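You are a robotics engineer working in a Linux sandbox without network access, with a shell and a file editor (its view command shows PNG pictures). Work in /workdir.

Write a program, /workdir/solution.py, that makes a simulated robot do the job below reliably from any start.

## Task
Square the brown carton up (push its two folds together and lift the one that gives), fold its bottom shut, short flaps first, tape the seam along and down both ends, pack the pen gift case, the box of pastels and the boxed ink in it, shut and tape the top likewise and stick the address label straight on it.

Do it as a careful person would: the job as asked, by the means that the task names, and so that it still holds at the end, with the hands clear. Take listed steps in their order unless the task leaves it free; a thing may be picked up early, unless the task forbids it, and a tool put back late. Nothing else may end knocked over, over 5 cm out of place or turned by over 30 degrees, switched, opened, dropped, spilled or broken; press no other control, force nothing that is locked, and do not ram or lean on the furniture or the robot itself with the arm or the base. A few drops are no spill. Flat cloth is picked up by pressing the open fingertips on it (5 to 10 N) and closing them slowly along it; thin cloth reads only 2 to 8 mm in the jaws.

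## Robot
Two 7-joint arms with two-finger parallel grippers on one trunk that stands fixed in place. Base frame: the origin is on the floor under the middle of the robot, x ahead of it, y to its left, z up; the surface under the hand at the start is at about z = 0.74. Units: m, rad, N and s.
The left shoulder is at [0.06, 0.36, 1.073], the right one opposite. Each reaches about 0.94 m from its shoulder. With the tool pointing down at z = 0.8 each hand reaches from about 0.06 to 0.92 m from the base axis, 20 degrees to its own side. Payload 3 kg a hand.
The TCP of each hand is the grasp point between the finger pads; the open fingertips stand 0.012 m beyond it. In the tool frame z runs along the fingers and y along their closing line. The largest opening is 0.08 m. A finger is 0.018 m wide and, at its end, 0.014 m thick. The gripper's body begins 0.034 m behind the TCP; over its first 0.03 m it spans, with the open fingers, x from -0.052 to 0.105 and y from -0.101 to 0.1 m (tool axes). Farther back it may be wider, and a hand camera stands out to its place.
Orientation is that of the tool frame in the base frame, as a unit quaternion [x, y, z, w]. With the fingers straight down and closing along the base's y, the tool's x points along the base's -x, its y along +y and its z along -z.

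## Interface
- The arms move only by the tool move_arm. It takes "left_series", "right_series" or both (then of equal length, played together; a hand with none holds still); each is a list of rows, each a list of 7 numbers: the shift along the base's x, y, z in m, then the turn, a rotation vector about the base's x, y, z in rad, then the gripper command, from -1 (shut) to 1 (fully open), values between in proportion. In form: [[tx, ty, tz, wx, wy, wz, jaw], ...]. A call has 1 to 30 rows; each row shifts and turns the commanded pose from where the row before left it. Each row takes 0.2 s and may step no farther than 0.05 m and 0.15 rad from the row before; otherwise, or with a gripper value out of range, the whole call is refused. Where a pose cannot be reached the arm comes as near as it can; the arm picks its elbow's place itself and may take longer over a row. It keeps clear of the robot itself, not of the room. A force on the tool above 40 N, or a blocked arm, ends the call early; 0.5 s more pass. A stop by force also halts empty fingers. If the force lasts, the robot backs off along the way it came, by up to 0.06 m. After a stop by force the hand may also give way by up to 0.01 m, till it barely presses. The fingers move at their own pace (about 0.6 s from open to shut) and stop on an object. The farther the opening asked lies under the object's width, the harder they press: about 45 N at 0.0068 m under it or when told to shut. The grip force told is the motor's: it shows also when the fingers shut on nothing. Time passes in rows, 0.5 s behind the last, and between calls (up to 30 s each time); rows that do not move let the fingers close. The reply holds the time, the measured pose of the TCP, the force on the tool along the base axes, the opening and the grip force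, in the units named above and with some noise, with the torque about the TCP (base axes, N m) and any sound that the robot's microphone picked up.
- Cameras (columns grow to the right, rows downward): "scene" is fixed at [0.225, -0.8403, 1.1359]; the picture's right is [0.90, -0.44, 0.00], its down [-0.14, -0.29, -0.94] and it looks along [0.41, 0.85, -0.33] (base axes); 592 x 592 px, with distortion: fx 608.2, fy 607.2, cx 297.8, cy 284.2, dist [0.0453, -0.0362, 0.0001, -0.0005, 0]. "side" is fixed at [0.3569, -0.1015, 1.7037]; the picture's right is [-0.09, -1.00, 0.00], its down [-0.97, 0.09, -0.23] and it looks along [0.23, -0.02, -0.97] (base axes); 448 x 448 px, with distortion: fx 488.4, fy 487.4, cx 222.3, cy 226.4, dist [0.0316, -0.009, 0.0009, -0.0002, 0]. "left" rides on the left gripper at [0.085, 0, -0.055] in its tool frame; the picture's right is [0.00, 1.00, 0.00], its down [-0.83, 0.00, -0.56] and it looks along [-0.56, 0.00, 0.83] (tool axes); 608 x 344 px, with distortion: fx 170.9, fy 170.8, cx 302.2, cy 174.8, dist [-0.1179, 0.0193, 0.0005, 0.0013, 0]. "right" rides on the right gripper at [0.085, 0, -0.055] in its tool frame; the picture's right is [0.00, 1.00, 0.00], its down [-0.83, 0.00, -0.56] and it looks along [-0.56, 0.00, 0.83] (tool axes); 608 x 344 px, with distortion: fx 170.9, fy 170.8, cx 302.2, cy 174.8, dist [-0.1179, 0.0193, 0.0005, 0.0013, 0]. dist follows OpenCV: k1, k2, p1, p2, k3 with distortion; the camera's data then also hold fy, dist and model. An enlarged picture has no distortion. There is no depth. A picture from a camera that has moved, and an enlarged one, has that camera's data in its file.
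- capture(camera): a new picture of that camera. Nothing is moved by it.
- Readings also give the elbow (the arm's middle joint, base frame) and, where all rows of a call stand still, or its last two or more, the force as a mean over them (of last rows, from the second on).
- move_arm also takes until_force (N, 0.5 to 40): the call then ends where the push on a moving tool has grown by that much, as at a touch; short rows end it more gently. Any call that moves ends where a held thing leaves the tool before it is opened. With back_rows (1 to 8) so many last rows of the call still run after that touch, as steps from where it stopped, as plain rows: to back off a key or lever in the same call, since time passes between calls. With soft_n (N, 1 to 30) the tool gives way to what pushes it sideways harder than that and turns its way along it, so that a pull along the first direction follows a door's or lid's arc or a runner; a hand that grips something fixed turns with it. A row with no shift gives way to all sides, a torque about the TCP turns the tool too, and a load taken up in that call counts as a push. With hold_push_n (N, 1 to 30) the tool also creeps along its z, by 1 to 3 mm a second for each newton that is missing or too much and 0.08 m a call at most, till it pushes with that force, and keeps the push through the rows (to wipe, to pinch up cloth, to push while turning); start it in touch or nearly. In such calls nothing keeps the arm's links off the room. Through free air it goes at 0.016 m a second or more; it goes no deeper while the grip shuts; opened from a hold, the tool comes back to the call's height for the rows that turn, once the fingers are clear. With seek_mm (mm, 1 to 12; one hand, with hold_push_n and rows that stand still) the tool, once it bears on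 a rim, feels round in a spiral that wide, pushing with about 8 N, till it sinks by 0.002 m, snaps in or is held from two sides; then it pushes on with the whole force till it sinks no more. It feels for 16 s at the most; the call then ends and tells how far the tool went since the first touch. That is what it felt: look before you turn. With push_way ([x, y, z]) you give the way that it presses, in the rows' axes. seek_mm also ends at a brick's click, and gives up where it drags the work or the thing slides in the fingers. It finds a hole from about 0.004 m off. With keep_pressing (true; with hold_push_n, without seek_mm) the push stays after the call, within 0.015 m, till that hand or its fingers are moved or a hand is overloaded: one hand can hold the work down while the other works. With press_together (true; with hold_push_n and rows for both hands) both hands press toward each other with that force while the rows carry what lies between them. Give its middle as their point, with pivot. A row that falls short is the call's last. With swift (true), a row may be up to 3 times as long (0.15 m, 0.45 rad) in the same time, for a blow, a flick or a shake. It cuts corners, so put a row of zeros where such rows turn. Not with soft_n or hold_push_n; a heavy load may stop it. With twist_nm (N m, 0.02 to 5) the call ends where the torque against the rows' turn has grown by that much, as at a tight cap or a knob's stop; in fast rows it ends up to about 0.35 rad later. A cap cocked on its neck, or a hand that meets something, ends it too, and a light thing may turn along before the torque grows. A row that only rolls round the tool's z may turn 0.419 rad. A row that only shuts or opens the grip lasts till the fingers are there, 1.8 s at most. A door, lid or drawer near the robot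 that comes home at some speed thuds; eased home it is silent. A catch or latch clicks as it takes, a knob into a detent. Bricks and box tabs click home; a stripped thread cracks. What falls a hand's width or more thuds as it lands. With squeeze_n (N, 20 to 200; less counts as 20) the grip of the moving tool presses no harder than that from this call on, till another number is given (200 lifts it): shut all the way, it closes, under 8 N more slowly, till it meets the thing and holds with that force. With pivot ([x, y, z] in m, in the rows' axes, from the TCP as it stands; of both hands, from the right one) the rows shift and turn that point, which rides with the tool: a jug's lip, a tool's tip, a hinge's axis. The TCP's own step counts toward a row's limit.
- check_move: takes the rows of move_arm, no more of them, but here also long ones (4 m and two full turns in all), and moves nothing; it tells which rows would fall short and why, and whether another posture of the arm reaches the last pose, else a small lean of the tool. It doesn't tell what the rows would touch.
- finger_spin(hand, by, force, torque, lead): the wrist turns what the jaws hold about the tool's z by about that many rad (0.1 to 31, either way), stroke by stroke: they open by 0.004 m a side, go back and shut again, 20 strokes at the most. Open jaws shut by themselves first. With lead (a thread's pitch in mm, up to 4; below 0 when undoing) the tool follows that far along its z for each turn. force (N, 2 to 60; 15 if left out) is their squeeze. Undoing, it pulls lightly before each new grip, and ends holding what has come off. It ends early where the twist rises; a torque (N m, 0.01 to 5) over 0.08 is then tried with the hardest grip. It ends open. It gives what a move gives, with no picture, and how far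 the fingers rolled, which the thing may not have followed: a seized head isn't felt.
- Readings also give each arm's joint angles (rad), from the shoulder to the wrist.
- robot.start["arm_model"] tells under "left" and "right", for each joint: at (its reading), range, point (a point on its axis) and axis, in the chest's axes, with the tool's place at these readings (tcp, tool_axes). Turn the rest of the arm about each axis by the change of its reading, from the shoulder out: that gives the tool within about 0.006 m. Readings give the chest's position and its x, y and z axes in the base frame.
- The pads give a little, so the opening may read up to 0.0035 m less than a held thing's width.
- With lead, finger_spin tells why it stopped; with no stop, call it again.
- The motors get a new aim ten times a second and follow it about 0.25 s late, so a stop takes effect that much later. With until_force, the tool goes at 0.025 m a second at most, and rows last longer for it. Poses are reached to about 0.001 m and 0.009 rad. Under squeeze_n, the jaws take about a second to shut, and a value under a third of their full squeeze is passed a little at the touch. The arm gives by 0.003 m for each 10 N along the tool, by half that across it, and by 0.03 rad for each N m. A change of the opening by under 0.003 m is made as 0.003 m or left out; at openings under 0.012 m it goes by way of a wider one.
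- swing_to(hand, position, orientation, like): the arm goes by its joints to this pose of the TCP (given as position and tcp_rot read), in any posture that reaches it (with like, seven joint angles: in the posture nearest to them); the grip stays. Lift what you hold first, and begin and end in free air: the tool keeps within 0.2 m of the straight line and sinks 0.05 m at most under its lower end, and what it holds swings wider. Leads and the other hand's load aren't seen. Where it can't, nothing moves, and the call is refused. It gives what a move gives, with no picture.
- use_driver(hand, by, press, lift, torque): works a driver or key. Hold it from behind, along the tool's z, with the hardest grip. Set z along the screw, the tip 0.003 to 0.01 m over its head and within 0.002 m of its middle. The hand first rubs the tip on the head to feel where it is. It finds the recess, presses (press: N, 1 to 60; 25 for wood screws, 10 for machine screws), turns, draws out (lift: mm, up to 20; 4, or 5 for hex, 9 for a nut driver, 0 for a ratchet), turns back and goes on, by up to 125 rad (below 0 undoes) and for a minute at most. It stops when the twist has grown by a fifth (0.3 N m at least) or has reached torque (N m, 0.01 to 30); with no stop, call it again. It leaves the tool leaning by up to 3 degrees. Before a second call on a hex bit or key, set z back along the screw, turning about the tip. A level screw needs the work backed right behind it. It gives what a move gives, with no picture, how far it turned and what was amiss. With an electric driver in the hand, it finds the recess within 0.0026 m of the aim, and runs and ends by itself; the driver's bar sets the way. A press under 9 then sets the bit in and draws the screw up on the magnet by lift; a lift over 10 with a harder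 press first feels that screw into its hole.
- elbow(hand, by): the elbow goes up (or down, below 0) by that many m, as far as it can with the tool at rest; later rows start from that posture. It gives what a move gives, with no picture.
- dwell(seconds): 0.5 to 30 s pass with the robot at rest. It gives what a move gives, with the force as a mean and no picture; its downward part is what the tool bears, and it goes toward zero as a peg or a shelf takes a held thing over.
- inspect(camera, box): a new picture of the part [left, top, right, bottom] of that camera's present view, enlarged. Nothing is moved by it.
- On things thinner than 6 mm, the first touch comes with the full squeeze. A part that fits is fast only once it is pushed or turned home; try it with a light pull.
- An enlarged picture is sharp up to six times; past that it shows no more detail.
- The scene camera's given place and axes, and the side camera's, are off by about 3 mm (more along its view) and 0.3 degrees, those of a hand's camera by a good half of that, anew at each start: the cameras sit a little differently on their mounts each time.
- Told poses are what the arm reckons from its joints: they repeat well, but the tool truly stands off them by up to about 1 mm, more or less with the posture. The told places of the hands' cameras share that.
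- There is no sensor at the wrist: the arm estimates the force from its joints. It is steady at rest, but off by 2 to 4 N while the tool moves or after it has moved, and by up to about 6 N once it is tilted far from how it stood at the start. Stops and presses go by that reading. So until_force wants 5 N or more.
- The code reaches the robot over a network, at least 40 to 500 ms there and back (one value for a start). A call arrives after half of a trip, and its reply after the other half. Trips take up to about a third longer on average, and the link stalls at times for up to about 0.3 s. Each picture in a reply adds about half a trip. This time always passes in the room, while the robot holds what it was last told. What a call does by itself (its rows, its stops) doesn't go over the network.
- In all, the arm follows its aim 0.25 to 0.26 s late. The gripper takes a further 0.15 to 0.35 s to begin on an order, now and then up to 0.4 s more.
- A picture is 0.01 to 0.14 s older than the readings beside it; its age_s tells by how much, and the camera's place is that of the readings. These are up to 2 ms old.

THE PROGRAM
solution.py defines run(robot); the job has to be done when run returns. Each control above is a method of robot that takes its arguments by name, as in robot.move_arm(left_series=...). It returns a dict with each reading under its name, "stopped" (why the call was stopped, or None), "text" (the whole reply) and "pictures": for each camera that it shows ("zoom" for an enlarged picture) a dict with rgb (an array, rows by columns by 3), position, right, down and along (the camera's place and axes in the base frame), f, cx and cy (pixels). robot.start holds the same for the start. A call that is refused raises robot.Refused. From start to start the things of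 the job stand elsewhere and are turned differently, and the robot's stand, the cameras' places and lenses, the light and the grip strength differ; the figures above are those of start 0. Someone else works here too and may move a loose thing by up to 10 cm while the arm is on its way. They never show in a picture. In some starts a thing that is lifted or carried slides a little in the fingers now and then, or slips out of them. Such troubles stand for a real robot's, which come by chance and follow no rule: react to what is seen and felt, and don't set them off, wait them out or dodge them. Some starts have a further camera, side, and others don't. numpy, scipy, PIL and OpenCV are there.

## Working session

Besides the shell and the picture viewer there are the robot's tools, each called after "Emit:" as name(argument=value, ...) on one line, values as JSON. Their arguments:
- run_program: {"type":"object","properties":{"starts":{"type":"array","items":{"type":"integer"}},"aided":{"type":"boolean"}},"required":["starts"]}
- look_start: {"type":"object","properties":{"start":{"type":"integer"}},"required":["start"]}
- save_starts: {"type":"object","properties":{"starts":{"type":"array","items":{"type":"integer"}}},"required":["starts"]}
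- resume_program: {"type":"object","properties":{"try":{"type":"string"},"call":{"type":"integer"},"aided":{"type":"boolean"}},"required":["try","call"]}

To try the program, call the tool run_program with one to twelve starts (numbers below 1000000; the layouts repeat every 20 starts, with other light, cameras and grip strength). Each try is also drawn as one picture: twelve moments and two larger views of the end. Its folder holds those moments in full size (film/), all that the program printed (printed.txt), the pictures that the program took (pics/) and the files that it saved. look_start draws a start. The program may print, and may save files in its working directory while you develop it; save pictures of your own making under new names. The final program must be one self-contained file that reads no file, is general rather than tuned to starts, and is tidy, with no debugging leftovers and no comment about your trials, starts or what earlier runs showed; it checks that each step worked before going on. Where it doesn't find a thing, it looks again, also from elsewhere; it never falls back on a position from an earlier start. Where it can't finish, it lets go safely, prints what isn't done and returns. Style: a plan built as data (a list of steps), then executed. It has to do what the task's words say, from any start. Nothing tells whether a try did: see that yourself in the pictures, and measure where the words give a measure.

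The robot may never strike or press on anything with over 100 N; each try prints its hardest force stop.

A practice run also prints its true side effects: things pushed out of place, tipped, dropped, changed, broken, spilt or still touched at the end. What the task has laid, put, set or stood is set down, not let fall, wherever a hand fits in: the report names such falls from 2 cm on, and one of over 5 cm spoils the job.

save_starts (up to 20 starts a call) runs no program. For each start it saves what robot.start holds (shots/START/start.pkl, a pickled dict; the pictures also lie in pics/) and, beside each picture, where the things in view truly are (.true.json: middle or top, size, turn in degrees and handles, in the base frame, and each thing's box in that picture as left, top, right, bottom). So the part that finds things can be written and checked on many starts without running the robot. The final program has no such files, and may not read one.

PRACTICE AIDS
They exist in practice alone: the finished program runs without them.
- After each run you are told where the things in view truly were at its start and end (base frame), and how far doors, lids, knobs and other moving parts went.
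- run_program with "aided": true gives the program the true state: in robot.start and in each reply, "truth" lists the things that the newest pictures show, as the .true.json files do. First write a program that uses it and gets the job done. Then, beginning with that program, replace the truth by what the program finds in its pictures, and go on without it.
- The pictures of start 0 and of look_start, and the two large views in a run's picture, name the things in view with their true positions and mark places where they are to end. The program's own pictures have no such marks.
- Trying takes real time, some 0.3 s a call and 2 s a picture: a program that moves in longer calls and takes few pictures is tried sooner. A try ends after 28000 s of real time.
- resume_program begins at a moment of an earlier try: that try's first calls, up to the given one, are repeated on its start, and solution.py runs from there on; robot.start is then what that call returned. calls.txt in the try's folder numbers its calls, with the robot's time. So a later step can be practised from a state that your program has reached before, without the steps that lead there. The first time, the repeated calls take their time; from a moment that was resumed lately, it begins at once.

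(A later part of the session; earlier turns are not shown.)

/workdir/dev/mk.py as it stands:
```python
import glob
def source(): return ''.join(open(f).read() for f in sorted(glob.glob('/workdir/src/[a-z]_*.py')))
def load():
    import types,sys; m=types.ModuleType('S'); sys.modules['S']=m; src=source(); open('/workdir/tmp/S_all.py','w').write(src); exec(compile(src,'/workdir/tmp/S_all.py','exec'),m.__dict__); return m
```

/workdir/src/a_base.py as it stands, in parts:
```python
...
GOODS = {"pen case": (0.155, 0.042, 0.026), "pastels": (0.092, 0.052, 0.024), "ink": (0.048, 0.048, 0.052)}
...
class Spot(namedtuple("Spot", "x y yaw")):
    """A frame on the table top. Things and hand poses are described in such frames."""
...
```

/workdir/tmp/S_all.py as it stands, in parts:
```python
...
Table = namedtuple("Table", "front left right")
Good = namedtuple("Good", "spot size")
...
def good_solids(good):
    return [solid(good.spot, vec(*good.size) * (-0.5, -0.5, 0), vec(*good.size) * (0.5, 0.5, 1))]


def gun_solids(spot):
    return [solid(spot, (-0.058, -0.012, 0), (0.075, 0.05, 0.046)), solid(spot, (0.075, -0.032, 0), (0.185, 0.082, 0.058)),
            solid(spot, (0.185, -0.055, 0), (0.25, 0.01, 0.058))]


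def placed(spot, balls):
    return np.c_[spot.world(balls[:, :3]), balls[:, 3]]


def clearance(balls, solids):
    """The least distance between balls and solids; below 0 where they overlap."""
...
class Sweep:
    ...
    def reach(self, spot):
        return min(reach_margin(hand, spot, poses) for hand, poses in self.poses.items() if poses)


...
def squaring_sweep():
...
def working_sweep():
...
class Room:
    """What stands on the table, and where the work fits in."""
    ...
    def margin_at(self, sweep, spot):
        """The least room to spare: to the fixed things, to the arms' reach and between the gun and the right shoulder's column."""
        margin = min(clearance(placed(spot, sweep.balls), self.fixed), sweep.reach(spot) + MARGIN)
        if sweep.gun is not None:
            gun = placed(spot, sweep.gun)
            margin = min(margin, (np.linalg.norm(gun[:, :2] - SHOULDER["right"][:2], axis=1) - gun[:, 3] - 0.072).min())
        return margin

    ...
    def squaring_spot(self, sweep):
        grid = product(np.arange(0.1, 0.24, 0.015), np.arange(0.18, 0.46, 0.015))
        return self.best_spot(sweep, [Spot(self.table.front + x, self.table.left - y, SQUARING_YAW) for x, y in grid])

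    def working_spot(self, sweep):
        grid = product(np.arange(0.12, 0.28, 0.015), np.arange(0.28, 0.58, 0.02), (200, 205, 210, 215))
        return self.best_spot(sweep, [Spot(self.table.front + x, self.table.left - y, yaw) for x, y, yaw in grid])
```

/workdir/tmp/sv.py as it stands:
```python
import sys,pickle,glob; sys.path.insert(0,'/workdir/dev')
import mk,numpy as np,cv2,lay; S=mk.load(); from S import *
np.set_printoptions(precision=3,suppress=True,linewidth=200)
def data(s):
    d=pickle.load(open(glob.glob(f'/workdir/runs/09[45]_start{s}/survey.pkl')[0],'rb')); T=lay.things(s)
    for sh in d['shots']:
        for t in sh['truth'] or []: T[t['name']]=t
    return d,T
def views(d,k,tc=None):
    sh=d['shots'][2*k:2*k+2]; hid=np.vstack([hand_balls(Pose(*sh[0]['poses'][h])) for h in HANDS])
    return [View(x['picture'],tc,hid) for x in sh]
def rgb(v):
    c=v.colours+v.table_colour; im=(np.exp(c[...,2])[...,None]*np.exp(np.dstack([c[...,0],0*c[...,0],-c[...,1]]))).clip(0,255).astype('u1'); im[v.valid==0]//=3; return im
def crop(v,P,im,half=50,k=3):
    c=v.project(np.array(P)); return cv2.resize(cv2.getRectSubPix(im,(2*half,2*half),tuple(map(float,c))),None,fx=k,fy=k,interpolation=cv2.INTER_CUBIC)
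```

```bash
cd /workdir && ls runs/093_start15 | head -30; ls tmp | head -100; python3 -c "
import pickle,numpy as np
d=pickle.load(open('tmp/scenes.pkl','rb'))
for s,c in d.items():
    print(s,'tb',np.round(c['tb'],2),'fl',np.round(c['fl'],2),'lf',np.round(c['lf'],2),'lab',np.round(c['lab'],2),'gun',np.round(c['gun'],2),*[np.round(g,2) for g in c['goods'].values()])
"
```

```text
calls.txt
film
film.png
log.txt
pics
printed.txt
s01_over.json
s01_over.png
s02_tip.json
s02_tip.png
s03_half.json
s03_half.png
s04_low.json
s04_low.png
s05_open.json
s05_open.png
s06_away.json
s06_away.png
s07_more.json
s07_more.png
s08_gone.json
s08_gone.png
solution.py
S_all.py
col.py
ik1.py
ik2.py
k2.py
ks.py
ks2.py
m_right.png
m_scene.png
m_side.png
mont.py
ortho.py
scenes.pkl
survey.py
sv.py
t1.py
t2.py
t3.py
t4.py
t5.py
t6.py
t7.py
t8.py
tile.py
v.png
w.png
0 tb [ 0.41  0.21 -0.69] fl [ 6.0000e-01 -2.4000e-01  3.0699e+02] lf [ 0.84 -0.24 -2.29] lab [0.71 0.02 5.  ] gun [ 0.6  -0.59  3.  ] [ 4.7e-01  8.0e-02 -8.5e+01] [ 0.59  0.12 54.  ] [   0.62    0.   -173.  ]
1 tb [ 0.32  0.16 -0.74] fl [  0.5   -0.32 263.19] lf [ 0.75 -0.3   9.09] lab [0.55 0.05 8.  ] gun [ 0.45 -0.64  4.  ] [3.7e-01 6.0e-02 6.8e+01] [ 0.49 -0.07 26.  ] [ 0.61 -0.11 92.  ]
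2 tb [ 0.36  0.31 -0.59] fl [ 5.7000e-01 -1.8000e-01  3.4986e+02] lf [ 0.79 -0.14 -6.84] lab [ 0.72  0.15 14.  ] gun [ 0.5  -0.41 -3.  ] [  0.45   0.21 -87.  ] [   0.55    0.18 -108.  ] [6.0e-01 3.0e-02 3.6e+01]
3 tb [ 0.32  0.21 -0.69] fl [  0.53  -0.25 249.95] lf [ 0.75 -0.24  6.84] lab [0.6  0.02 6.  ] gun [ 0.55 -0.59 11.  ] [ 3.8e-01  5.0e-02 -1.1e+02] [5.40e-01 1.50e-01 1.57e+02] [4.8e-01 3.0e-02 9.9e+01]
4 tb [ 0.32  0.16 -0.74] fl [ 4.3000e-01 -2.6000e-01  2.8032e+02] lf [ 0.65 -0.29  2.29] lab [  0.67   0.05 -22.  ] gun [ 0.51 -0.6   0.  ] [ 4.0e-01  2.0e-02 -9.8e+01] [  0.51   0.08 -27.  ] [ 5.10e-01 -2.00e-02 -1.73e+02]
5 tb [ 0.27  0.31 -0.59] fl [ 4.7000e-01 -1.4000e-01  2.7188e+02] lf [ 0.69 -0.14  2.29] lab [ 0.59  0.17 34.  ] gun [ 0.41 -0.45 18.  ] [  0.32   0.18 -91.  ] [ 0.42  0.19 80.  ] [ 4.80e-01  9.00e-02 -1.59e+02]
6 tb [ 0.41  0.21 -0.69] fl [  0.59  -0.28 255.1 ] lf [ 0.85 -0.24 11.31] lab [ 0.69  0.08 -4.  ] gun [ 0.61 -0.56 -3.  ] [ 0.48  0.1  59.  ] [ 6.e-01  2.e-02 -1.e+02] [ 4.60e-01 -3.00e-02 -1.67e+02]
7 tb [ 0.27  0.26 -0.64] fl [ 4.4000e-01 -1.9000e-01  2.6993e+02] lf [ 0.69 -0.19  2.29] lab [0.56 0.15 0.  ] gun [ 0.39 -0.54 10.  ] [  0.35   0.12 -93.  ] [  0.45   0.17 -32.  ] [ 4.6e-01  5.0e-02 -6.4e+01]
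8 tb [ 0.31  0.16 -0.74] fl [ 5.0000e-01 -2.9000e-01  3.1478e+02] lf [ 0.77 -0.29 -0.  ] lab [0.61 0.06 3.  ] gun [ 0.45 -0.6  12.  ] [ 3.6e-01 -2.0e-02 -9.4e+01] [4.9e-01 4.0e-02 9.5e+01] [ 0.46 -0.06 24.  ]
9 tb [ 0.36  0.21 -0.69] fl [ 5.400e-01 -2.400e-01  2.702e+02] lf [ 0.79 -0.24 -0.  ] lab [0.66 0.1  0.  ] gun [ 0.49 -0.59 10.  ] [ 4.5e-01  8.0e-02 -9.3e+01] [ 5.60e-01  1.70e-01 -1.78e+02] [ 5.4e-01  1.0e-02 -8.4e+01]
10 tb [ 0.32  0.26 -0.64] fl [ 4.7000e-01 -2.1000e-01  2.6549e+02] lf [ 0.7  -0.19  4.57] lab [ 0.57  0.11 -1.  ] gun [ 0.48 -0.56 14.13] [ 3.20e-01  8.00e-02 -1.16e+02] [  0.5    0.19 -91.  ] [ 0.5   0.05 -5.  ]
11 tb [ 0.36  0.16 -0.74] fl [  0.57  -0.34 270.08] lf [ 0.82 -0.29 -2.29] lab [  0.65   0.   -14.  ] gun [ 0.52 -0.6  -2.38] [ 4.40e-01  6.00e-02 -1.04e+02] [ 5.6e-01  7.0e-02 -9.2e+01] [ 5.40e-01 -6.00e-02  1.65e+02]
12 tb [ 0.34  0.31 -0.59] fl [ 4.9000e-01 -1.6000e-01  2.7219e+02] lf [ 0.68 -0.15 -2.29] lab [0.64 0.21 3.  ] gun [ 0.45 -0.5  21.94] [  0.37   0.21 -95.  ] [  0.48   0.24 -71.  ] [ 5.60e-01  1.20e-01 -1.31e+02]
13 tb [ 0.36  0.11 -0.79] fl [  0.56  -0.38 295.2 ] lf [ 0.78 -0.34 11.31] lab [  0.67   0.02 -11.  ] gun [ 0.46 -0.68  5.87] [ 4.2e-01 -4.0e-02 -8.0e+01] [ 5.7e-01 -4.0e-02  8.8e+01] [  0.66  -0.13 -26.  ]
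14 tb [ 0.41  0.21 -0.69] fl [ 5.7000e-01 -1.9000e-01  2.4184e+02] lf [ 0.86 -0.24  2.29] lab [0.74 0.1  5.  ] gun [ 0.57 -0.56 18.  ] [ 4.80e-01  1.00e-01 -1.02e+02] [  0.61   0.07 -55.  ] [  0.76  -0.06 -30.  ]
15 tb [ 0.32  0.16 -0.74] fl [  0.48  -0.33 268.53] lf [ 0.7  -0.29 -0.  ] lab [ 0.68  0.02 14.  ] gun [ 0.52 -0.62  2.  ] [ 3.9e-01  5.0e-02 -8.1e+01] [  0.49   0.09 -50.  ] [ 5.00e-01 -3.00e-02  1.67e+02]
16 tb [ 0.42  0.21 -0.69] fl [ 5.9000e-01 -2.4000e-01  2.7016e+02] lf [ 0.84 -0.24 -0.  ] lab [0.71 0.1  0.  ] gun [ 0.54 -0.59  9.62] [ 5.0e-01  8.0e-02 -9.3e+01] [  0.6    0.12 -86.  ] [6.3e-01 3.0e-02 7.6e+01]
17 tb [ 0.33  0.16 -0.74] fl [  0.48  -0.29 244.03] lf [ 0.73 -0.29 -0.  ] lab [0.6  0.06 8.  ] gun [ 0.39 -0.63 12.  ] [  0.32   0.   113.  ] [ 0.43  0.07 14.  ] [ 4.30e-01 -5.00e-02 -1.76e+02]
18 tb [ 0.33  0.16 -0.74] fl [  0.5   -0.32 290.63] lf [ 0.72 -0.29 -4.57] lab [ 0.62  0.01 -4.  ] gun [ 0.5  -0.66 15.  ] [ 4.20e-01 -3.00e-02  1.13e+02] [ 5.3e-01  7.0e-02 -7.9e+01] [  0.63  -0.17 -23.  ]
19 tb [ 0.38  0.16 -0.74] fl [  0.55  -0.31 237.73] lf [ 0.79 -0.29 -2.29] lab [0.66 0.08 1.  ] gun [ 0.49 -0.62 23.  ] [4.2e-01 5.0e-02 9.6e+01] [5.2e-01 2.0e-02 6.6e+01] [ 6.50e-01 -6.00e-02  1.16e+02]
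```

View /workdir/start0/pics/000_scene.png

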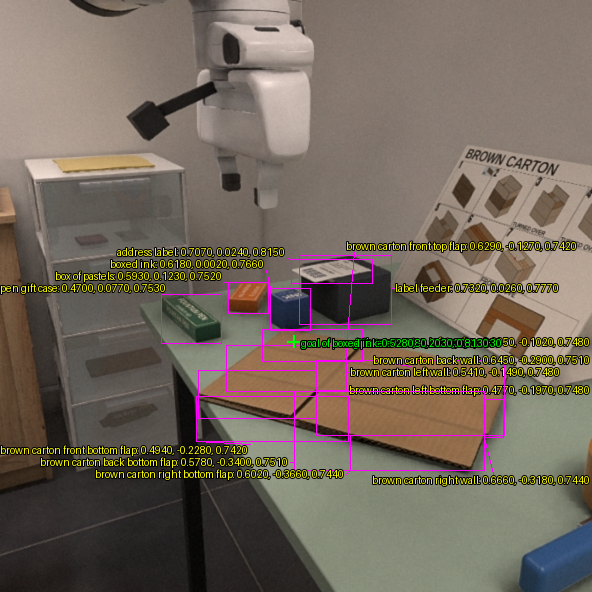

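```bash
cd /workdir && for r in runs/0{5[5-9],6?,7?,8?,9[0-3]}_start15; do echo -n "$(basename $r | cut -c1-3):"; head -1 $r/printed.txt | cut -c1-50 | tr '\n' ' '; wc -l < $r/calls.txt | tr '\n' ' '; done; echo; grep -l -E "snap|rip" runs/0[5-9]*/log.txt | tr '\n' ' '; echo; grep -l "rip" runs/0[5-9]*/log.txt | tr '\n' ' '; echo; cat runs/093_start15/solution.py; tail -5 runs/093_start15/calls.txt | cut -c1-200
```

```text
055:115 056:72 057:98 058:113 059:121 060:115 061:135 062:152 063:157 064:154 065:154 066:154 067:152 068:151 069:154 070:148 071:164 072:164 073:183 074:215 075:253 076:252 077:308 078:277 079:318 080:341 081:345 082:345 083:353 084:371 085:402 086:390 087:404 088:400 089:467 090:394 091:533 092:491 093:508 
runs/050_start15/log.txt runs/053_start15/log.txt runs/056_start15/log.txt runs/057_start15/log.txt runs/058_start15/log.txt runs/059_start15/log.txt runs/060_start15/log.txt runs/061_start15/log.txt runs/062_start15/log.txt runs/064_start15/log.txt runs/065_start15/log.txt runs/066_start15/log.txt runs/067_start15/log.txt runs/068_start15/log.txt runs/069_start15/log.txt runs/071_start15/log.txt runs/072_start15/log.txt runs/073_start15/log.txt runs/074_start15/log.txt runs/077_start15/log.txt runs/079_start15/log.txt runs/084_start15/log.txt runs/085_start15/log.txt runs/092_start15/log.txt runs/093_start15/log.txt 
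runs/053_start15/log.txt runs/056_start15/log.txt runs/057_start15/log.txt runs/058_start15/log.txt runs/059_start15/log.txt runs/060_start15/log.txt runs/061_start15/log.txt runs/062_start15/log.txt runs/071_start15/log.txt runs/072_start15/log.txt runs/073_start15/log.txt runs/074_start15/log.txt runs/077_start15/log.txt runs/079_start15/log.txt runs/084_start15/log.txt runs/085_start15/log.txt runs/092_start15/log.txt runs/093_start15/log.txt 
import sys; sys.path.insert(0,'/workdir/dev')
from st import *
@guard
def run(b):
    b.cam('right'); M,u,v=frameT(b); C=V(M[0],M[1],0.8396); d=-u; n=np.cross(Z,d)
    def lab(tag): b.snap(tag,at=C+0.03*Z,size=0.3); t=b.truth['address label']; b.p('  label',((V(*t['centre'])-C)@np.stack([u,v,Z],1)).round(3),t['yaw'],t['tilt'],t['foot_top_z'],'address label' in b.fresh)
    Lp=lambda a,z,th=42,w=None:(C+a*u+z*Z,tool(d*np.cos(rad(th))-Z*np.sin(rad(th)),n),w)
    Rp=lambda a,z,l=30,w=0.04:at(C+a*u+z*Z,rv(v,-l)@tool(-Z,-u),(0,0,0.012),w)
    b.go(right=(V(0.5,-0.42,1.05),))
    b.go(left=[(b.cmd['left'][0]+0.03*Z,),Lp(0.03,0.12)],v=0.015,tag='over'); lab('over'); joints(b)
    b.go(left=Lp(0.028,0.082),v=0.005); lab('tip')
    b.go(left=[Lp(0.04,0.066),Lp(0.052,0.048)],v=0.004); lab('half')
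    b.go(left=[Lp(0.06,0.03),Lp(0.062,0.024)],v=0.004,tag='low'); lab('low')
    b.grip('left',0.008); lab('open'); b.go(left=Lp(0.08,0.026),v=0.003,tag='away'); lab('away')
    b.go(left=Lp(0.11,0.04),v=0.006); lab('more')
    b.go(left=Lp(0.14,0.12),v=0.015); lab('gone')
504 1037.5 s inspect
505 1040.1 s move_arm
506 1040.5 s inspect
507 1042.1 s move_arm
508 1042.5 s inspect
```

```bash
cd /workdir && for n in 071 073 074 091 092; do echo "== $n"; tail -n +4 runs/${n}_start15/solution.py; done; grep -c "" runs/091_start15/log.txt; cut -c1-170 runs/091_start15/log.txt | tail -60
```

```text
== 071
def run(b):
    M=V(0.4985,-0.202,0.859); u,v=dirs(204.5); T=u; top=M[2]+0.0496; G=ingun(0,-1,0.06,0); C=V(M[0],M[1],top)
    P=lambda a,z,psi=8,s=0:gunpose(C+a*T+z*Z+s*v,T,psi,G)
    p,R=lookp(C-0.2*v+0.06*Z,C,20); b.go(left=[(p+0.05*Z,R,0.08),(p,)],right=(None,))
    def look(n,a):
        c=b.snap(n,cam='left',at=C+a*T,size=0.16)
    a=-0.085; z=0.0095
    def roll(a0,n,step):
        out=[]
        for k in range(1,n+1):
            r=b.r.move_arm(right_series=[[*map(float,T*step),0,0,0,-1]]); b.note(r); out.append(f"{(a0+k*step)*1000:.0f}:{r['right_contact_force'][2]:.0f}"+('R' if r.get('heard') else ''))
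        b.cmd['right']=P(a0+n*step,z); b.p(*out); return a0+n*step
    b.go(right=P(a,z),v=0.004,w=0.04,tag='start')
    a=roll(a,10,0.005); look('first',a)
    for gap in(0.014,0.028):
        b.go(right=[P(a,0.018),P(a+gap,0.018),P(a+gap,z)],v=0.004,tag=f'gap {gap}'); a+=gap
        a=roll(a,6,0.007); look('gap',a)
    b.go(right=P(a,0.04),v=0.005,tag='lift'); look('lift',a)
== 073
def run(b):
    G=ingun(0,-1,0.06,0)
    putgun(b,G,V(0.516,-0.621,0.769),2); b.cam('left')
    flipv(b,204,(-0.02,0.01),-45,1,enter=True)
    flipv(b,204,(-0.034,0.018),-90,1,t1=8)
== 074
def run(b):
    movegood(b,'boxed ink',(0.585,0.11)); b.go(left=(V(0.45,0,1.02),DOWN)); b.cam('left')
    flipv(b,204,(-0.02,0.01),-45,1,enter=True)
    flipv(b,204,(-0.034,0.018),-90,1,t1=8)
== 091
def run(b):
    M=V(0.5097,-0.211,0.79); u,v=dirs(199.5); T=u; top=M[2]+0.0496; G=ingun(0,-1,0.06,0); C=V(M[0],M[1],top)
    P=lambda a,z,psi,s=0:gunpose(C+a/1000*T+z/1000*Z+s*v,T,psi,G)
    H=lambda up:at(M-0.065*u+(0.0496+up)*Z,rv(v,-10)@tool(-Z,u),(0,0,0.012),0.06)
    hold=dict(left=H(-0.011)); b.show=lambda *a,**k:None; line=[]
    b.go(left=H(0.01),right=(None,)); b.go(**hold,right=(None,),v=0.004)
    def go(*pts,v=0.004,w=0.06,log=True):
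        r=b.go(right=[P(*p) for p in pts],v=v,w=w,**hold); F=b.force('right')-V(1,2,-7.5); h=str(r.get('heard') or '')
        s='R'*h.count('rip')+'S'*h.count('snap')
        line.append(f"{pts[-1][0]:.0f},{pts[-1][1]:.0f}:{F@T:.0f}/{F[2]:.0f}"+s if log else s); return F@T,F[2]
    def cut():
        go((121,-42,55),(123,-43,42),v=0.012,w=0.12,log=0); go((135,-44,42),(132,40,32),v=0.012,log=0); go((100,16,50),(90,16,68),v=0.015,w=0.1,log=0)
    def loose(psi=68):
        go((107,2,psi)); go((112,16,psi),(126,5,psi),(126,-10,psi),log=0); go((115,-10,psi)); go((115,-24,68)); go((115,-40,68))
    def feed(psi=68):
        a,z=109,1.5; go((a,z,psi))
        while a<128:
            a+=2; z=max(z-1.7,-10); ft,fz=go((a,z,psi),v=0.002)
            if fz<3.5 and ft<4 and a>112: break
        z=min(z-2,-9); go((a,z,psi),log=0); a-=4; ft,fz=go((a,z-2,psi),v=0.002)
        for z in(-16,-28,-40):
            a+=np.clip((ft-6)*0.5,-2,2); ft,fz=go((a,z,68))
    go((102,16,55),(126,16,55),(126,-42,55)); cut(); line.clear()
    for f in(loose,feed):
        for a0 in(72,77,81,86,90):
            try: go((a0,16,68),log=0); go((a0,3,68)); f(); cut()
            finally: b.p(f.__name__,*[x for x in line if x]); line.clear()
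    b.cam('left'); boxfit(b)
== 092
def run(b):
    G=ingun(0,-1,0.06,0)
    putgun(b,G,V(0.516,-0.621,0.769),2)
    b.go(left=(V(0.5,0.05,1.02),tool(-Z,-X),0.08),right=(V(0.55,-0.35,1.05),DOWN,0.08)); b.cam('left'); t=b.truth['address label']; b.p(t)
    L=V(*t['centre']); d=dirs(near_yaw(t['yaw']+90,0,180))[0]; n=np.cross(Z,d)
    b.snap('label','left',at=L,size=0.2)
    th=40; R=tool(d*np.cos(rad(th))-Z*np.sin(rad(th)),n); p=L-0.047*d+0.002*Z
    q=np.array(b.last['left_joint angles'])
    for sg in(1,-1):
        Rk=tool(R[:,2],sg*n); b.p(sg,ARMS['left'].track(q,[(p-0.05*d+0.1*Z,Rk),(p,Rk)])[-1])
    b.go(left=[(p-0.06*d+0.12*Z,R,0.04),(p-0.05*d,)],tag='before'); joints(b)
    b.go(left=(p,),v=0.008,tag='on'); b.snap('on',at=L,size=0.3); b.snap('on','left',at=L,size=0.2)
    b.grip('left',0,n=7); b.snap('shut',at=L,size=0.3); b.p(b.truth['address label'])
    b.go(left=(p+0.02*Z+0.003*d,),v=0.004,tag='peel'); b.snap('peel',at=L,size=0.3); b.p(b.truth['address label'])
    b.go(left=(p+0.06*Z+0.01*d,),v=0.004,tag='peel'); b.snap('peel',at=L,size=0.3); b.p(b.truth['address label'])
    b.go(left=(p+0.12*Z,),v=0.008,tag='peel'); b.snap('off',at=L+0.08*Z,size=0.3); b.snap('off','left'); b.p(b.truth['address label'])
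11
loose 72,3:-0/10R 107,2:-2/8R 115,-10:8/2R 115,-24:9/1R 115,-40:8/1R
loose 77,3:0/8RS 107,2:-2/8R 115,-10:10/2R 115,-24:9/2R 115,-40:9/-0R
loose 81,3:-1/6RS 107,2:-1/6R 115,-10:10/2R 115,-24:9/3R 115,-40:8/3R
loose 86,3:-1/4RS 107,2:-2/5R 115,-10:10/2R 115,-24:10/2R 115,-40:10/2R
loose 90,3:0/4 107,2:0/4RS 115,-10:11/1R 115,-24:8/1R 115,-40:10/3R
feed 72,3:-2/4S 109,2:-2/7R 111,-0:-1/8 113,-2:2/9 115,-4:7/8 117,-5:6/10 119,-7:4/0R 115,-11:9/0 116,-16:8/1 117,-28:6/1R 117,-40:6/2R RS
feed 77,3:-1/5R 109,2:-2/8R 111,-0:-0/10 113,-2:2/10 115,-4:4/11 117,-5:7/10 119,-7:6/11 121,-9:2/1R 117,-13:6/3 117,-16:5/3 117,-28:9/1R 118,-40:7/2R S
feed 81,3:0/4 109,2:-1/5R 111,-0:-0/8 113,-2:0/9 115,-4:1/11 117,-5:5/12 119,-7:7/11 121,-9:8/11 123,-10:1/2R 119,-14:8/2 120,-16:7/1 120,-28:7/2R 121,-40:5/1 RS
feed 86,3:0/5R 109,2:-1/7R 111,-0:-0/8 113,-2:-1/9 115,-4:0/10 117,-5:3/11 119,-7:4/12 121,-9:9/12 123,-10:6/11 125,-10:0/-0 121,-14:7/1R 122,-16:7/1 122,-28:6/2R 122,-40
feed 90,3:1/4R 109,2:-2/5R 111,-0:-1/8 113,-2:-2/9 115,-4:-2/10 117,-5:0/11 119,-7:2/12 121,-9:5/12 123,-10:7/10 125,-10:-1/1 121,-14:7/2R 122,-16:5/2 121,-28:7/2R 122,-4
   box M[ 0.513 -0.211  0.79 ] a[ 0.94  0.33 -0.  ] b[ 0.33 -0.94  0.  ] th87.8 1e-06
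```

```bash
cd /workdir && for n in 062 072 084 085 ; do echo "== $n"; tail -n +4 runs/${n}_start15/solution.py; cut -c1-200 runs/${n}_start15/log.txt | tail -32; done
```

```text
== 062
def run(b):
    M=V(0.4985,-0.202,0.859); u,v=dirs(204.5); T=u; top=M[2]+0.0496; G=ingun(0,-1,0.06,0)
    P=lambda a,z,psi,s=0:gunpose(V(M[0],M[1],top)+a*T+z*Z+s*v,T,psi,G)
    H=lambda up:at(M-0.04*u+(0.0496+up)*Z,rv(T,8)@tool(-Z,u),(0,0,0.012),0.045)
    b.p(H(0)[1][:,2]@v)
    if b.last['right_opening']<0.015: raise Abort
    z=0.004
    b.go(left=[H(0.08),H(0.01)],right=P(0.1,z,50),v=0.02,tag='left on'); b.go(left=H(-0.006),right=(None,),v=0.004,tag='hold'); joints(b)
    hold=dict(left=H(-0.006))
    b.go(right=P(0.108,z,55),v=0.003,tag='edge',**hold)
    b.go(right=[P(0.108+0.005*np.sin(t),0.005*np.cos(t),55+deg(t)/9) for t in rad(V(30,60,90))]+[P(0.113,-0.008,65)],v=0.002,w=0.04,tag='corner',**hold); b.snap('corner',at=M+0.1*u,size=0.4); b.carton()
    for zz in(-0.025,-0.04,-0.058):
        b.go(right=P(0.112,zz,65),v=0.004,tag='down',**hold); b.cam('left'); b.carton(); b.p('   torque',b.last['right_torque'])
    joints(b); b.snap('wall',at=M+0.1*u,size=0.4)
    b.go(right=P(0.116,-0.06,52),v=0.004,w=0.04,tag='lean',**hold)
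    b.go(right=P(0.118,-0.065,42),v=0.004,w=0.04,tag='lean',**hold); b.snap('lean',at=M+0.1*u,size=0.4)
    b.go(right=P(0.118,-0.078,42),v=0.004,w=0.04,tag='pull',**hold); b.carton()
0.13917310096006544
[305] left on |L 534,-184,931 e0,0,1 0d F0,0,0 |R 304,-289,1056 e0,1,0 1d F0,2,1 o21.9/42
[307] hold |L 534,-185,924 e0,-1,10 1d F-1,3,15 |R 304,-290,1056 e0,1,0 1d F1,2,0 o21.9/42
   q [ 0.73  0.63  0.15  1.58 -0.08  0.81  1.32] [-0.72 -0.16  0.29  2.67  0.84  2.06 -0.47]
[309] edge |L 535,-185,924 e0,-1,10 1d F0,2,14 |R 285,-298,1046 e-1,1,0 1d F-1,2,1 o21.9/42
[315] corner |L 535,-185,924 e0,-1,10 1d F0,2,14 |R 261,-308,1008 e-2,1,-2 1d F-3,2,-6 o22.3/42 heard:rip
   carton : [0.472, -0.137, 0.859] yaw -155.0 tilt 90 | BBF=90 BTF=3 FBF=90 LBF=90 LW=88 RBF=90 RW=88
[318] down |L 535,-185,924 e0,-1,10 1d F0,2,14 |R 261,-308,992 e-2,1,-1 2d F-4,1,-6 o22.3/42
   carton : [0.472, -0.137, 0.859] yaw -155.0 tilt 90 | BBF=90 BTF=3 FBF=90 LBF=90 LW=88 RBF=90 RW=88
   torque [-0.08, 0.92, 0.35]
[320] down |L 535,-185,924 e0,-1,10 1d F-1,2,15 |R 261,-308,977 e-2,1,-1 1d F-4,1,-7 o22.3/42
   carton : [0.472, -0.137, 0.859] yaw -155.0 tilt 90 | BBF=90 BTF=3 FBF=90 LBF=90 LW=88 RBF=90 RW=88
   torque [-0.05, 0.83, 0.24]
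[322] down |L 535,-185,924 e1,-1,10 1d F0,2,15 |R 262,-308,959 e-2,1,-1 2d F-4,2,-6 o22.3/42
   carton : [0.472, -0.137, 0.859] yaw -155.0 tilt 90 | BBF=90 BTF=3 FBF=90 LBF=90 LW=88 RBF=90 RW=88
   torque [-0.27, 0.8, 0.39]
   q [ 0.73  0.63  0.15  1.58 -0.08  0.81  1.32] [-0.72  0.08  0.22  2.74  0.68  1.82 -0.89]
[327] lean |L 535,-185,924 e0,-1,10 1d F-1,2,15 |R 284,-298,987 e-1,1,-1 1d F0,2,-8 o22.3/42
[329] lean |L 535,-185,924 e0,-1,10 1d F-1,2,14 |R 306,-288,1000 e-1,1,-1 0d F-2,1,-8 o22.3/42 heard:snap
[331] pull |L 537,-184,924 e2,0,10 1d F2,2,14 |R 304,-288,988 e-3,1,0 0d F-9,-3,-1 o22.2/42
   carton : [0.473, -0.136, 0.859] yaw -155.0 tilt 90 | BBF=90 BTF=2 FBF=90 LBF=90 LW=88 RBF=90 RW=88
== 072
def run(b):
    M=V(0.4985,-0.202,0.859); u,v=dirs(204.5); T=u; top=M[2]+0.0496; G=ingun(0,-1,0.06,0); C=V(M[0],M[1],top)
    P=lambda a,z,psi,s=0:gunpose(C+a*T+z*Z+s*v,T,psi,G)
    H=lambda up:at(M-0.04*u+(0.0496+up)*Z,rv(v,-6)@tool(-Z,u),(0,0,0.012),0.06)
    b.go(left=[H(0.08),H(0.01)],right=P(0.1,0.005,50),v=0.02,tag='left on'); b.go(left=H(-0.01),right=(None,),v=0.004,tag='hold')
    hold=dict(left=H(-0.01)); show=b.show; b.show=lambda *a,**k:None
    way=[(104,5,50),(108,5,50),(111,5,50),(113.5,4.5,51),(115.5,3,53),(117,1,55),(117.5,-2,57),(116.5,-5,60),(115,-8,63),(114,-12,65)]+[(114,z,68) for z in range(-17,-63,-5)]
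    for a,z,psi in way:
        r=b.go(right=P(a/1000,z/1000,psi),v=0.003,w=0.04,**hold); F=b.force('right')-V(0,2,-7); FL=b.force('left')
        b.p(a,z,psi,f"T{F@T:.0f} Z{F[2]:.0f} L{FL@T:.0f} o{r['right_opening']*1000:.1f}",r.get('heard') or '')
    b.show=show
    b.go(right=P(0.121,-0.062,55),v=0.008,w=0.06,tag='lean',**hold)
    b.go(right=P(0.124,-0.066,42),v=0.008,w=0.06,tag='lean',**hold)
    b.go(right=P(0.14,-0.07,42),v=0.004,**hold)
    b.go(right=[P(0.14,0.05,35)],left=H(0.05),v=0.02)
    b.go(right=[P(0.0,0.1,10,0.15)],left=(b.cmd['left'][0]+0.05*Z-0.12*v,),v=0.02)
    b.snap('end',at=M+0.1*u+0.02*Z,size=0.2); b.carton()
[305] left on |L 536,-185,931 e0,-1,0 0d F0,1,0 |R 308,-288,1056 e-1,1,1 1d F0,2,0 o21.9/42
[307] hold |L 537,-187,922 e1,-2,11 1d F-2,1,16 |R 308,-288,1056 e-1,0,1 1d F1,2,0 o21.9/42
104 5 50 T-1 Z7 L1 o21.9 
108 5 50 T-1 Z8 L1 o21.9 
111 5 50 T-1 Z7 L1 o21.9 
113.5 4.5 51 T1 Z9 L1 o21.9 
115.5 3 53 T4 Z4 L1 o21.9 
117 1 55 T3 Z4 L1 o21.9 
117.5 -2 57 T3 Z17 L1 o21.9 
116.5 -5 60 T0 Z2 L-1 o22.2 rip
115 -8 63 T3 Z0 L-1 o22.3 
114 -12 65 T4 Z1 L-1 o22.3 
114 -17 68 T4 Z0 L-1 o22.3 rip
114 -22 68 T4 Z1 L-1 o22.3 
114 -27 68 T5 Z1 L-1 o22.3 
114 -32 68 T5 Z1 L-1 o22.3 
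114 -37 68 T4 Z1 L-1 o22.3 rip
114 -42 68 T6 Z1 L-1 o22.3 
114 -47 68 T4 Z1 L-1 o22.3 
114 -52 68 T4 Z0 L-1 o22.3 
114 -57 68 T7 Z0 L-2 o22.3 
114 -62 68 T5 Z0 L-1 o22.3 
[337] lean |L 538,-186,922 e2,-1,11 1d F0,2,15 |R 278,-302,979 e-1,0,1 0d F1,4,-8 o22.3/42
[339] lean |L 538,-186,922 e2,-1,11 1d F0,2,16 |R 305,-289,998 e-1,1,0 0d F-1,3,-7 o22.2/42
[341]  |L 538,-186,922 e2,-1,11 1d F0,2,15 |R 290,-296,994 e-2,0,0 0d F0,3,-7 o22.2/42
[343]  |L 536,-186,971 e0,-1,0 0d F0,1,-1 |R 308,-288,1124 e-1,0,0 0d F0,2,-7 o22.2/42 heard:snap
[347]  |L 486,-76,1021 e0,-1,1 0d F1,1,-2 |R 567,-335,1186 e-1,0,0 0d F0,2,-7 o22.1/42
   carton : [0.472, -0.135, 0.859] yaw -155.0 tilt 90 | BBF=90 FBF=90 LBF=90 LW=88 RBF=90 RW=88
== 084
def run(b):
    b.cam('left'); M,u,v=frameT(b); M[2]=0.79; T=u; top=M[2]+0.0496; G=ingun(0,-1,0.06,0); C=V(M[0],M[1],top)
    P=lambda a,z,psi,s=0:gunpose(C+a*T+z*Z+s*v,T,psi,G)
    H=lambda *a,**k:holdT(M,u,v,*a,**k)
    b.go(left=(M-0.12*v+0.25*Z,tool(-Z,-v)),right=(M+0.25*v+0.25*Z,tool(-Z,u)))
    b.go(left=(M-0.2*v+0.25*Z,tool(-Z,u))); joints(b)
    getgun(b,G,P(0.0,0.1,0,0.12)); joints(b)
    b.go(right=[P(-0.135,0.1,-8)],v=0.02,tag='above'); joints(b)
    b.go(right=[P(-0.135,-0.05,-8)],v=0.015,tag='beside'); joints(b); b.snap('beside',at=M,size=0.7)
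    b.go(left=[H(35,0.04,up=0.08),H(35,0.04,up=0.015)],tag='left over'); b.go(left=[H(a,0.04) for a in range(35,91,11)],v=0.008,tag='shut'); b.cam('left'); b.carton()
    b.go(left=H(90,0.04,up=-0.009),v=0.003,tag='hold'); b.snap('hold',at=M,size=0.5); b.carton()
   box M[ 0.51  -0.211  0.79 ] a[0.94 0.33 0.  ] b[ 0.33 -0.94  0.  ] th88.1 3e-06
   bearing 199.5
[728]  |L 470,-98,1040 e0,0,0 0d F1,1,-1 |R 593,-447,1040 e0,0,0 0d F-1,1,-1
[732]  |L 443,-22,1040 e0,0,0 0d F-1,0,-1
   q [0.76 0.01 0.02 2.13 0.   1.   1.13] [-1.05  0.01  0.89  2.14 -0.01  0.99 -0.49]
[734]  |R 449,-551,1020 e-1,-1,0 0d F0,1,-2
gun [ 0.518 -0.621  0.769] 2.0 0
[737] gun |R 577,-619,809 e-1,0,0 0d F1,1,-2
[739]  |R 577,-619,769 e-1,0,0 0d F1,1,-1
[742] grip |R 577,-619,769 e-1,0,0 0d F0,0,-1 o22.1/42
[743]  |R 577,-618,789 e-1,0,0 0d F-1,1,-6 o22.1/42
[746] lifted |R 577,-619,869 e-1,0,0 1d F-1,0,-5 o22.1/42
[751] upright |R 587,-312,1114 e1,-1,0 1d F0,3,-8 o22.1/42
   q [0.76 0.01 0.02 2.13 0.   1.   1.12] [-0.98  0.54  0.81  1.82  0.93  1.84  0.95]
[755] above |R 698,-147,1107 e1,-2,0 0d F4,2,-8 o22.1/42
   q [0.76 0.01 0.02 2.13 0.   1.   1.13] [-0.56  0.83  0.81  1.45  0.95  1.56  1.27]
[759] beside |R 698,-146,957 e1,-1,1 0d F1,3,-8 o22.1/42
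   q [0.76 0.01 0.02 2.13 0.   1.   1.13] [-0.49  1.06  0.72  1.41  0.85  1.5   1.11]
[762] left over |L 470,-226,909 e-1,-1,1 0d F0,2,-2
[766] shut |L 470,-226,855 e0,-1,4 0d F0,2,4
   carton : [0.483, -0.144, 0.79] yaw 20.0 tilt 90 | BBF=90 BTF=87 FBF=90 FTF=88 LTF=90 LW=88 RBF=90 RTF=90 RW=88
[768] hold |L 470,-226,853 e0,-1,10 0d F-5,8,16
   carton : [0.484, -0.144, 0.79] yaw 20.0 tilt 90 | BBF=90 BTF=90 FBF=90 FTF=90 LTF=90 LW=88 RBF=90 RTF=90 RW=88
== 085
def run(b):
    M=V(0.5097,-0.211,0.79); u,v=dirs(199.5); T=u; top=M[2]+0.0496; G=ingun(0,-1,0.06,0); C=V(M[0],M[1],top)
    P=lambda a,z,psi,s=0:gunpose(C+a*T+z*Z+s*v,T,psi,G)
    H=lambda *a,**k:holdT(M,u,v,*a,**k)
    hold=dict(left=H(90,0.04,up=-0.009)); b.w['left']=0.039
    b.go(right=P(-0.10,-0.05,-8),v=0.002,until_force=5,tag='touch',**hold)
    a=(b.cmd['right'][0]-P(0,-0.05,-8)[0])@T; b.p('a',a); a+=0.004
    b.go(right=P(a,-0.05,-8),v=0.003,tag='press',**hold)
    b.go(right=P(a,-0.03,-8),v=0.005,tag='up',**hold)
    b.go(right=P(a,-0.005,-8),v=0.005,tag='up',**hold)
    b.go(right=[P(a,0.008,-8),P(a+0.003,0.019,-8),P(-0.095,0.022,-5)],v=0.004,w=0.05,tag='corner',**hold)
    b.go(right=P(-0.095,0.0,-5),v=0.002,until_force=6,tag='down',**hold)
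    z=(b.cmd['right'][0]-P(-0.095,0,-5)[0])@Z; b.p('z',z); z-=0.002
    b.go(right=P(-0.085,z,-2),v=0.004,w=0.04,tag='top',**hold); b.snap('top',at=M,size=0.4); b.carton()
    b.go(left=[H(90,0.04,up=0.03),(H(90,0.04,up=0.08)[0]-0.15*v,)],right=(None,),v=0.02,tag='left off'); b.cam('left'); b.carton()
    b.go(right=[P(-0.04,z,3),P(0.0,z,6)],v=0.008,w=0.04,tag='seam')
    b.go(right=[P(0.05,z,12),P(0.095,z,20)],v=0.008,w=0.04,tag='seam'); joints(b)
    b.go(right=P(0.1,0.005,50),v=0.008,w=0.05,tag='lean'); joints(b); b.snap('lean',at=M,size=0.6); b.carton()
    H=lambda up:at(M-0.04*u+(0.0496+up)*Z,rv(v,-6)@tool(-Z,u),(0,0,0.012),0.06)
    b.go(left=[H(0.08),H(0.01)],right=P(0.1,0.005,50),v=0.02,tag='left on'); b.go(left=H(-0.01),right=(None,),v=0.004,tag='hold')
    hold=dict(left=H(-0.01)); show=b.show; b.show=lambda *a,**k:None
    way=[(104,5,50),(108,5,50),(111,5,50),(113.5,4.5,51),(115.5,3,53),(117,1,55),(117.5,-2,57),(116.5,-5,60),(115,-8,63),(114,-12,65)]+[(114,z,68) for z in range(-17,-63,-9)]
    for a,z,psi in way:
        r=b.go(right=P(a/1000,z/1000,psi),v=0.003,w=0.04,**hold); F=b.force('right')-V(0,2,-7); FL=b.force('left')
        b.p(a,z,psi,f"T{F@T:.0f} Z{F[2]:.0f} L{FL@T:.0f} o{r['right_opening']*1000:.1f}",r.get('heard') or '')
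    b.show=show; joints(b)
    b.go(right=P(0.121,-0.062,55),v=0.008,w=0.06,tag='lean',**hold)
    b.go(right=P(0.124,-0.066,42),v=0.008,w=0.06,tag='lean',**hold)
    b.go(right=P(0.14,-0.07,42),v=0.004,**hold)
    b.go(right=[P(0.14,0.05,35)],left=H(0.05),v=0.02)
    b.go(right=[P(0.0,0.1,10,0.15)],left=(b.cmd['left'][0]+0.1*Z-0.05*v,),v=0.02)
    b.snap('end',at=M+0.05*u+0.02*Z,size=0.3); b.snap('end','left',at=M+0.05*Z,size=0.3); b.carton()
[771] press |L 471,-226,853 e0,-1,10 0d F-1,4,21 |R 688,-147,957 e0,1,0 0d F1,2,-6 o22.1/42
[772] up |L 471,-226,853 e0,-1,10 0d F-1,5,22 |R 688,-147,977 e0,1,1 0d F1,3,-8 o22.1/42
[774] up |L 471,-226,853 e0,-1,10 0d F-1,5,21 |R 688,-147,1002 e0,1,0 0d F1,2,-9 o22.1/42
[779] corner |L 471,-226,853 e0,-1,10 0d F-1,5,22 |R 650,-161,1032 e0,0,1 0d F2,2,-8 o22.1/41
[781] down |L 471,-226,853 e0,0,0 0d F0,1,1 |R 651,-160,1022 e0,0,0 0d F2,2,-4 o22.1/42 STOP row 8 (right hand): F changed by as much as was  heard:rip
z 0.012761196499194938
[783] top |L 471,-226,853 e0,-1,10 0d F-3,4,19 |R 632,-168,1025 e0,0,2 0d F2,4,-2 o22.1/42
   carton : [0.484, -0.144, 0.79] yaw 20.0 tilt 90 | BBF=90 BTF=90 FBF=90 FTF=90 LTF=90 LW=88 RTF=90
[787] left off |L 420,-83,930 e0,1,-1 0d F1,1,-2 |R 632,-168,1025 e0,0,2 0d F2,3,-1 o22.1/42
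   carton : [0.484, -0.144, 0.79] yaw 20.0 tilt 90 | BBF=90 BTF=90 FBF=90 FTF=90 LTF=90 LW=88 RTF=90
[791] seam |R 529,-204,1029 e0,0,1 0d F3,3,1 o22.1/42 heard:rip, rip, rip
[796] seam |R 398,-250,1027 e0,0,0 0d F1,1,-1 o22.1/42 heard:rip, rip, rip
   q [ 0.94  0.24 -0.03  2.16 -0.19  0.71  1.4 ] [-1.16  0.11  0.9   2.51  1.01  1.82  0.17]
[799] lean |R 313,-280,987 e0,1,0 1d F2,3,-5 o21.9/42 heard:rip
   q [ 0.94  0.24 -0.03  2.16 -0.2   0.71  1.4 ] [-1.22  0.03  0.82  2.7   0.87  1.83 -0.56]
   carton : [0.484, -0.144, 0.79] yaw 20.0 tilt 90 | BBF=90 BTF=90 FBF=90 FTF=90 LTF=90 LW=88 RTF=90
[803] left on |L 547,-197,860 e-1,0,-2 0d F1,1,-1 |R 313,-280,987 e0,1,0 1d F2,3,-3 o21.9/42
[805] hold |L 548,-198,852 e-1,0,11 1d F-7,9,19 |R 313,-279,987 e-1,1,1 1d F2,3,-4 o21.9/42
104 5 50 T-2 Z3 L3 o21.9 
108 5 50 T-3 Z4 L4 o21.9 
111 5 50 T-2 Z4 L3 o21.9 
113.5 4.5 51 T-2 Z6 L3 o21.9 
115.5 3 53 T2 Z7 L3 o21.9 
117 1 55 T1 Z1 L2 o22.1 
117.5 -2 57 T3 Z8 L2 o22.1 
116.5 -5 60 T8 Z13 L-1 o22.1 
115 -8 63 T17 Z20 L-3 o22.1 
114 -12 65 T18 Z21 L-7 o22.2 
114 -17 68 T22 Z20 L-9 o22.5 
114 -26 68 T27 Z22 L-12 o23.4 
114 -35 68 T24 Z20 L-14 o24.4 
ABORT 
```

```bash
cd /workdir/tmp && cat > t9.py <<'EOF'
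from sv import *
import time
sc=pickle.load(open('scenes.pkl','rb'))
SQ,WK=squaring_sweep(),working_sweep(); print(len(SQ.balls),len(SQ.low),len(WK.balls),len(WK.low))
def room(c):
    r=Room(Table(*c['tb']),Spot(*c['lf']),Spot(*c['lab']))
    r.loose={n:good_solids(Good(Spot(*g),GOODS[n])) for n,g in c['goods'].items()}; r.loose['gun']=gun_solids(Spot(*c['gun'])); return r
if __name__=='__main__':
  for s,c in sc.items():
    r=room(c); t=time.time(); o=f"{s:2d} f{c['tb'][0]:.2f} L{c['lf'][0]-c['tb'][0]:.3f}"
    for sw,sp in((SQ,r.squaring_spot(SQ)),(WK,r.working_spot(WK))):
        low=placed(sp,sw.low); b=placed(sp,sw.balls)
        o+=f" | {sp.x-c['tb'][0]:.3f} {c['tb'][1]-sp.y:.2f} {sp.yaw} m{r.margin_at(sw,sp)*1000:.0f} (leaf {clearance(b,r.fixed[:1])*1000:.0f} feed {clearance(b,r.fixed[1:])*1000:.0f} reach {sw.reach(sp)*1000:.0f})"+''.join(f" {n[:3]}:{clearance(low,p)*1000:.0f}" for n,p in r.loose.items() if clearance(low,p)<0.02)
    print(o,f'{time.time()-t:.1f}s')
EOF
python3 t9.py
```

```text
2346 1016 4759 1616
 0 f0.41 L0.432 | 0.130 0.32 -90 m43 (leaf 175 feed 43 reach 122) gun:-12 | 0.120 0.46 210 m26 (leaf 93 feed 71 reach 14) gun:-6 1.3s
 1 f0.32 L0.435 | 0.100 0.36 -90 m37 (leaf 198 feed 37 reach 76) gun:-12 | 0.165 0.46 215 m31 (leaf 66 feed 71 reach 19) gun:-6 1.4s
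 2 f0.36 L0.430 | 0.100 0.45 -90 m128 (leaf 181 feed 156 reach 116) gun:-22 | 0.120 0.46 215 m32 (leaf 73 feed 86 reach 67) gun:-8 1.4s
 3 f0.32 L0.434 | 0.100 0.41 -90 m68 (leaf 208 feed 68 reach 75) gun:-7 | 0.150 0.48 210 m26 (leaf 85 feed 72 reach 14) gun:-4 1.4s
 4 f0.32 L0.333 | 0.100 0.39 -90 m85 (leaf 113 feed 141 reach 73) gun:-14 | 0.135 0.44 210 m7 (leaf 7 feed 118 reach -3) pen:18 gun:-6 1.4s
 5 f0.27 L0.423 | 0.115 0.33 -90 m48 (leaf 185 feed 73 reach 36) gun:-12 | 0.195 0.52 215 m26 (leaf 26 feed 129 reach 28) gun:-31 1.4s
 6 f0.41 L0.445 | 0.175 0.42 -90 m30 (leaf 142 feed 52 reach 18) gun:-21 | 0.135 0.38 200 m41 (leaf 92 feed 41 reach 30) pen:13 pas:19 ink:-25 gun:13 1.4s
 7 f0.27 L0.424 | 0.100 0.36 -90 m34 (leaf 202 feed 77 reach 22) gun:-12 | 0.195 0.48 215 m26 (leaf 26 feed 100 reach 25) gun:-5 1.4s
 8 f0.31 L0.453 | 0.100 0.45 -90 m60 (leaf 235 feed 143 reach 48) gun:-23 | 0.210 0.42 215 m33 (leaf 34 feed 62 reach 21) pen:16 ink:-15 gun:-0 1.4s
 9 f0.36 L0.426 | 0.100 0.36 -90 m83 (leaf 208 feed 83 reach 113) gun:-12 | 0.165 0.46 215 m38 (leaf 49 feed 110 reach 26) gun:-6 1.4s
10 f0.32 L0.388 | 0.100 0.30 -90 m35 (leaf 157 feed 35 reach 68) gun:-1 | 0.150 0.50 215 m34 (leaf 38 feed 92 reach 22) gun:-8 1.4s
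11 f0.36 L0.458 | 0.100 0.33 -90 m55 (leaf 230 feed 55 reach 115) gun:-12 | 0.120 0.42 215 m43 (leaf 109 feed 45 reach 31) gun:-5 1.4s
12 f0.34 L0.342 | 0.100 0.38 -90 m96 (leaf 115 feed 96 reach 95) gun:-16 | 0.120 0.40 210 m22 (leaf 22 feed 92 reach 20) pen:19 gun:-6 1.4s
13 f0.36 L0.414 | 0.100 0.36 -90 m69 (leaf 174 feed 101 reach 57) gun:-12 | 0.135 0.38 215 m42 (leaf 63 feed 69 reach 30) pen:-4 ink:14 gun:17 1.4s
14 f0.41 L0.451 | 0.100 0.24 -90 m88 (leaf 224 feed 88 reach 163) pen:19 gun:5 | 0.120 0.44 210 m38 (leaf 114 feed 118 reach 26) gun:-8 1.4s
15 f0.32 L0.384 | 0.100 0.41 -90 m88 (leaf 166 feed 144 reach 76) gun:-12 | 0.150 0.42 215 m27 (leaf 27 feed 60 reach 19) gun:-2 1.4s
16 f0.42 L0.426 | 0.100 0.36 -90 m77 (leaf 208 feed 77 reach 104) gun:-12 | 0.120 0.46 215 m29 (leaf 85 feed 125 reach 17) gun:-6 1.4s
17 f0.33 L0.399 | 0.130 0.45 -90 m39 (leaf 151 feed 109 reach 27) gun:-23 | 0.165 0.42 215 m27 (leaf 27 feed 73 reach 41) pen:20 ink:-17 gun:17 1.4s
18 f0.33 L0.387 | 0.130 0.39 -90 m44 (leaf 118 feed 44 reach 73) gun:-12 | 0.120 0.38 215 m26 (leaf 51 feed 28 reach 16) pen:15 ink:16 gun:10 1.4s
19 f0.38 L0.408 | 0.100 0.33 -90 m67 (leaf 181 feed 67 reach 112) gun:-18 | 0.150 0.42 215 m28 (leaf 45 feed 101 reach 16) gun:-6 1.4s
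```

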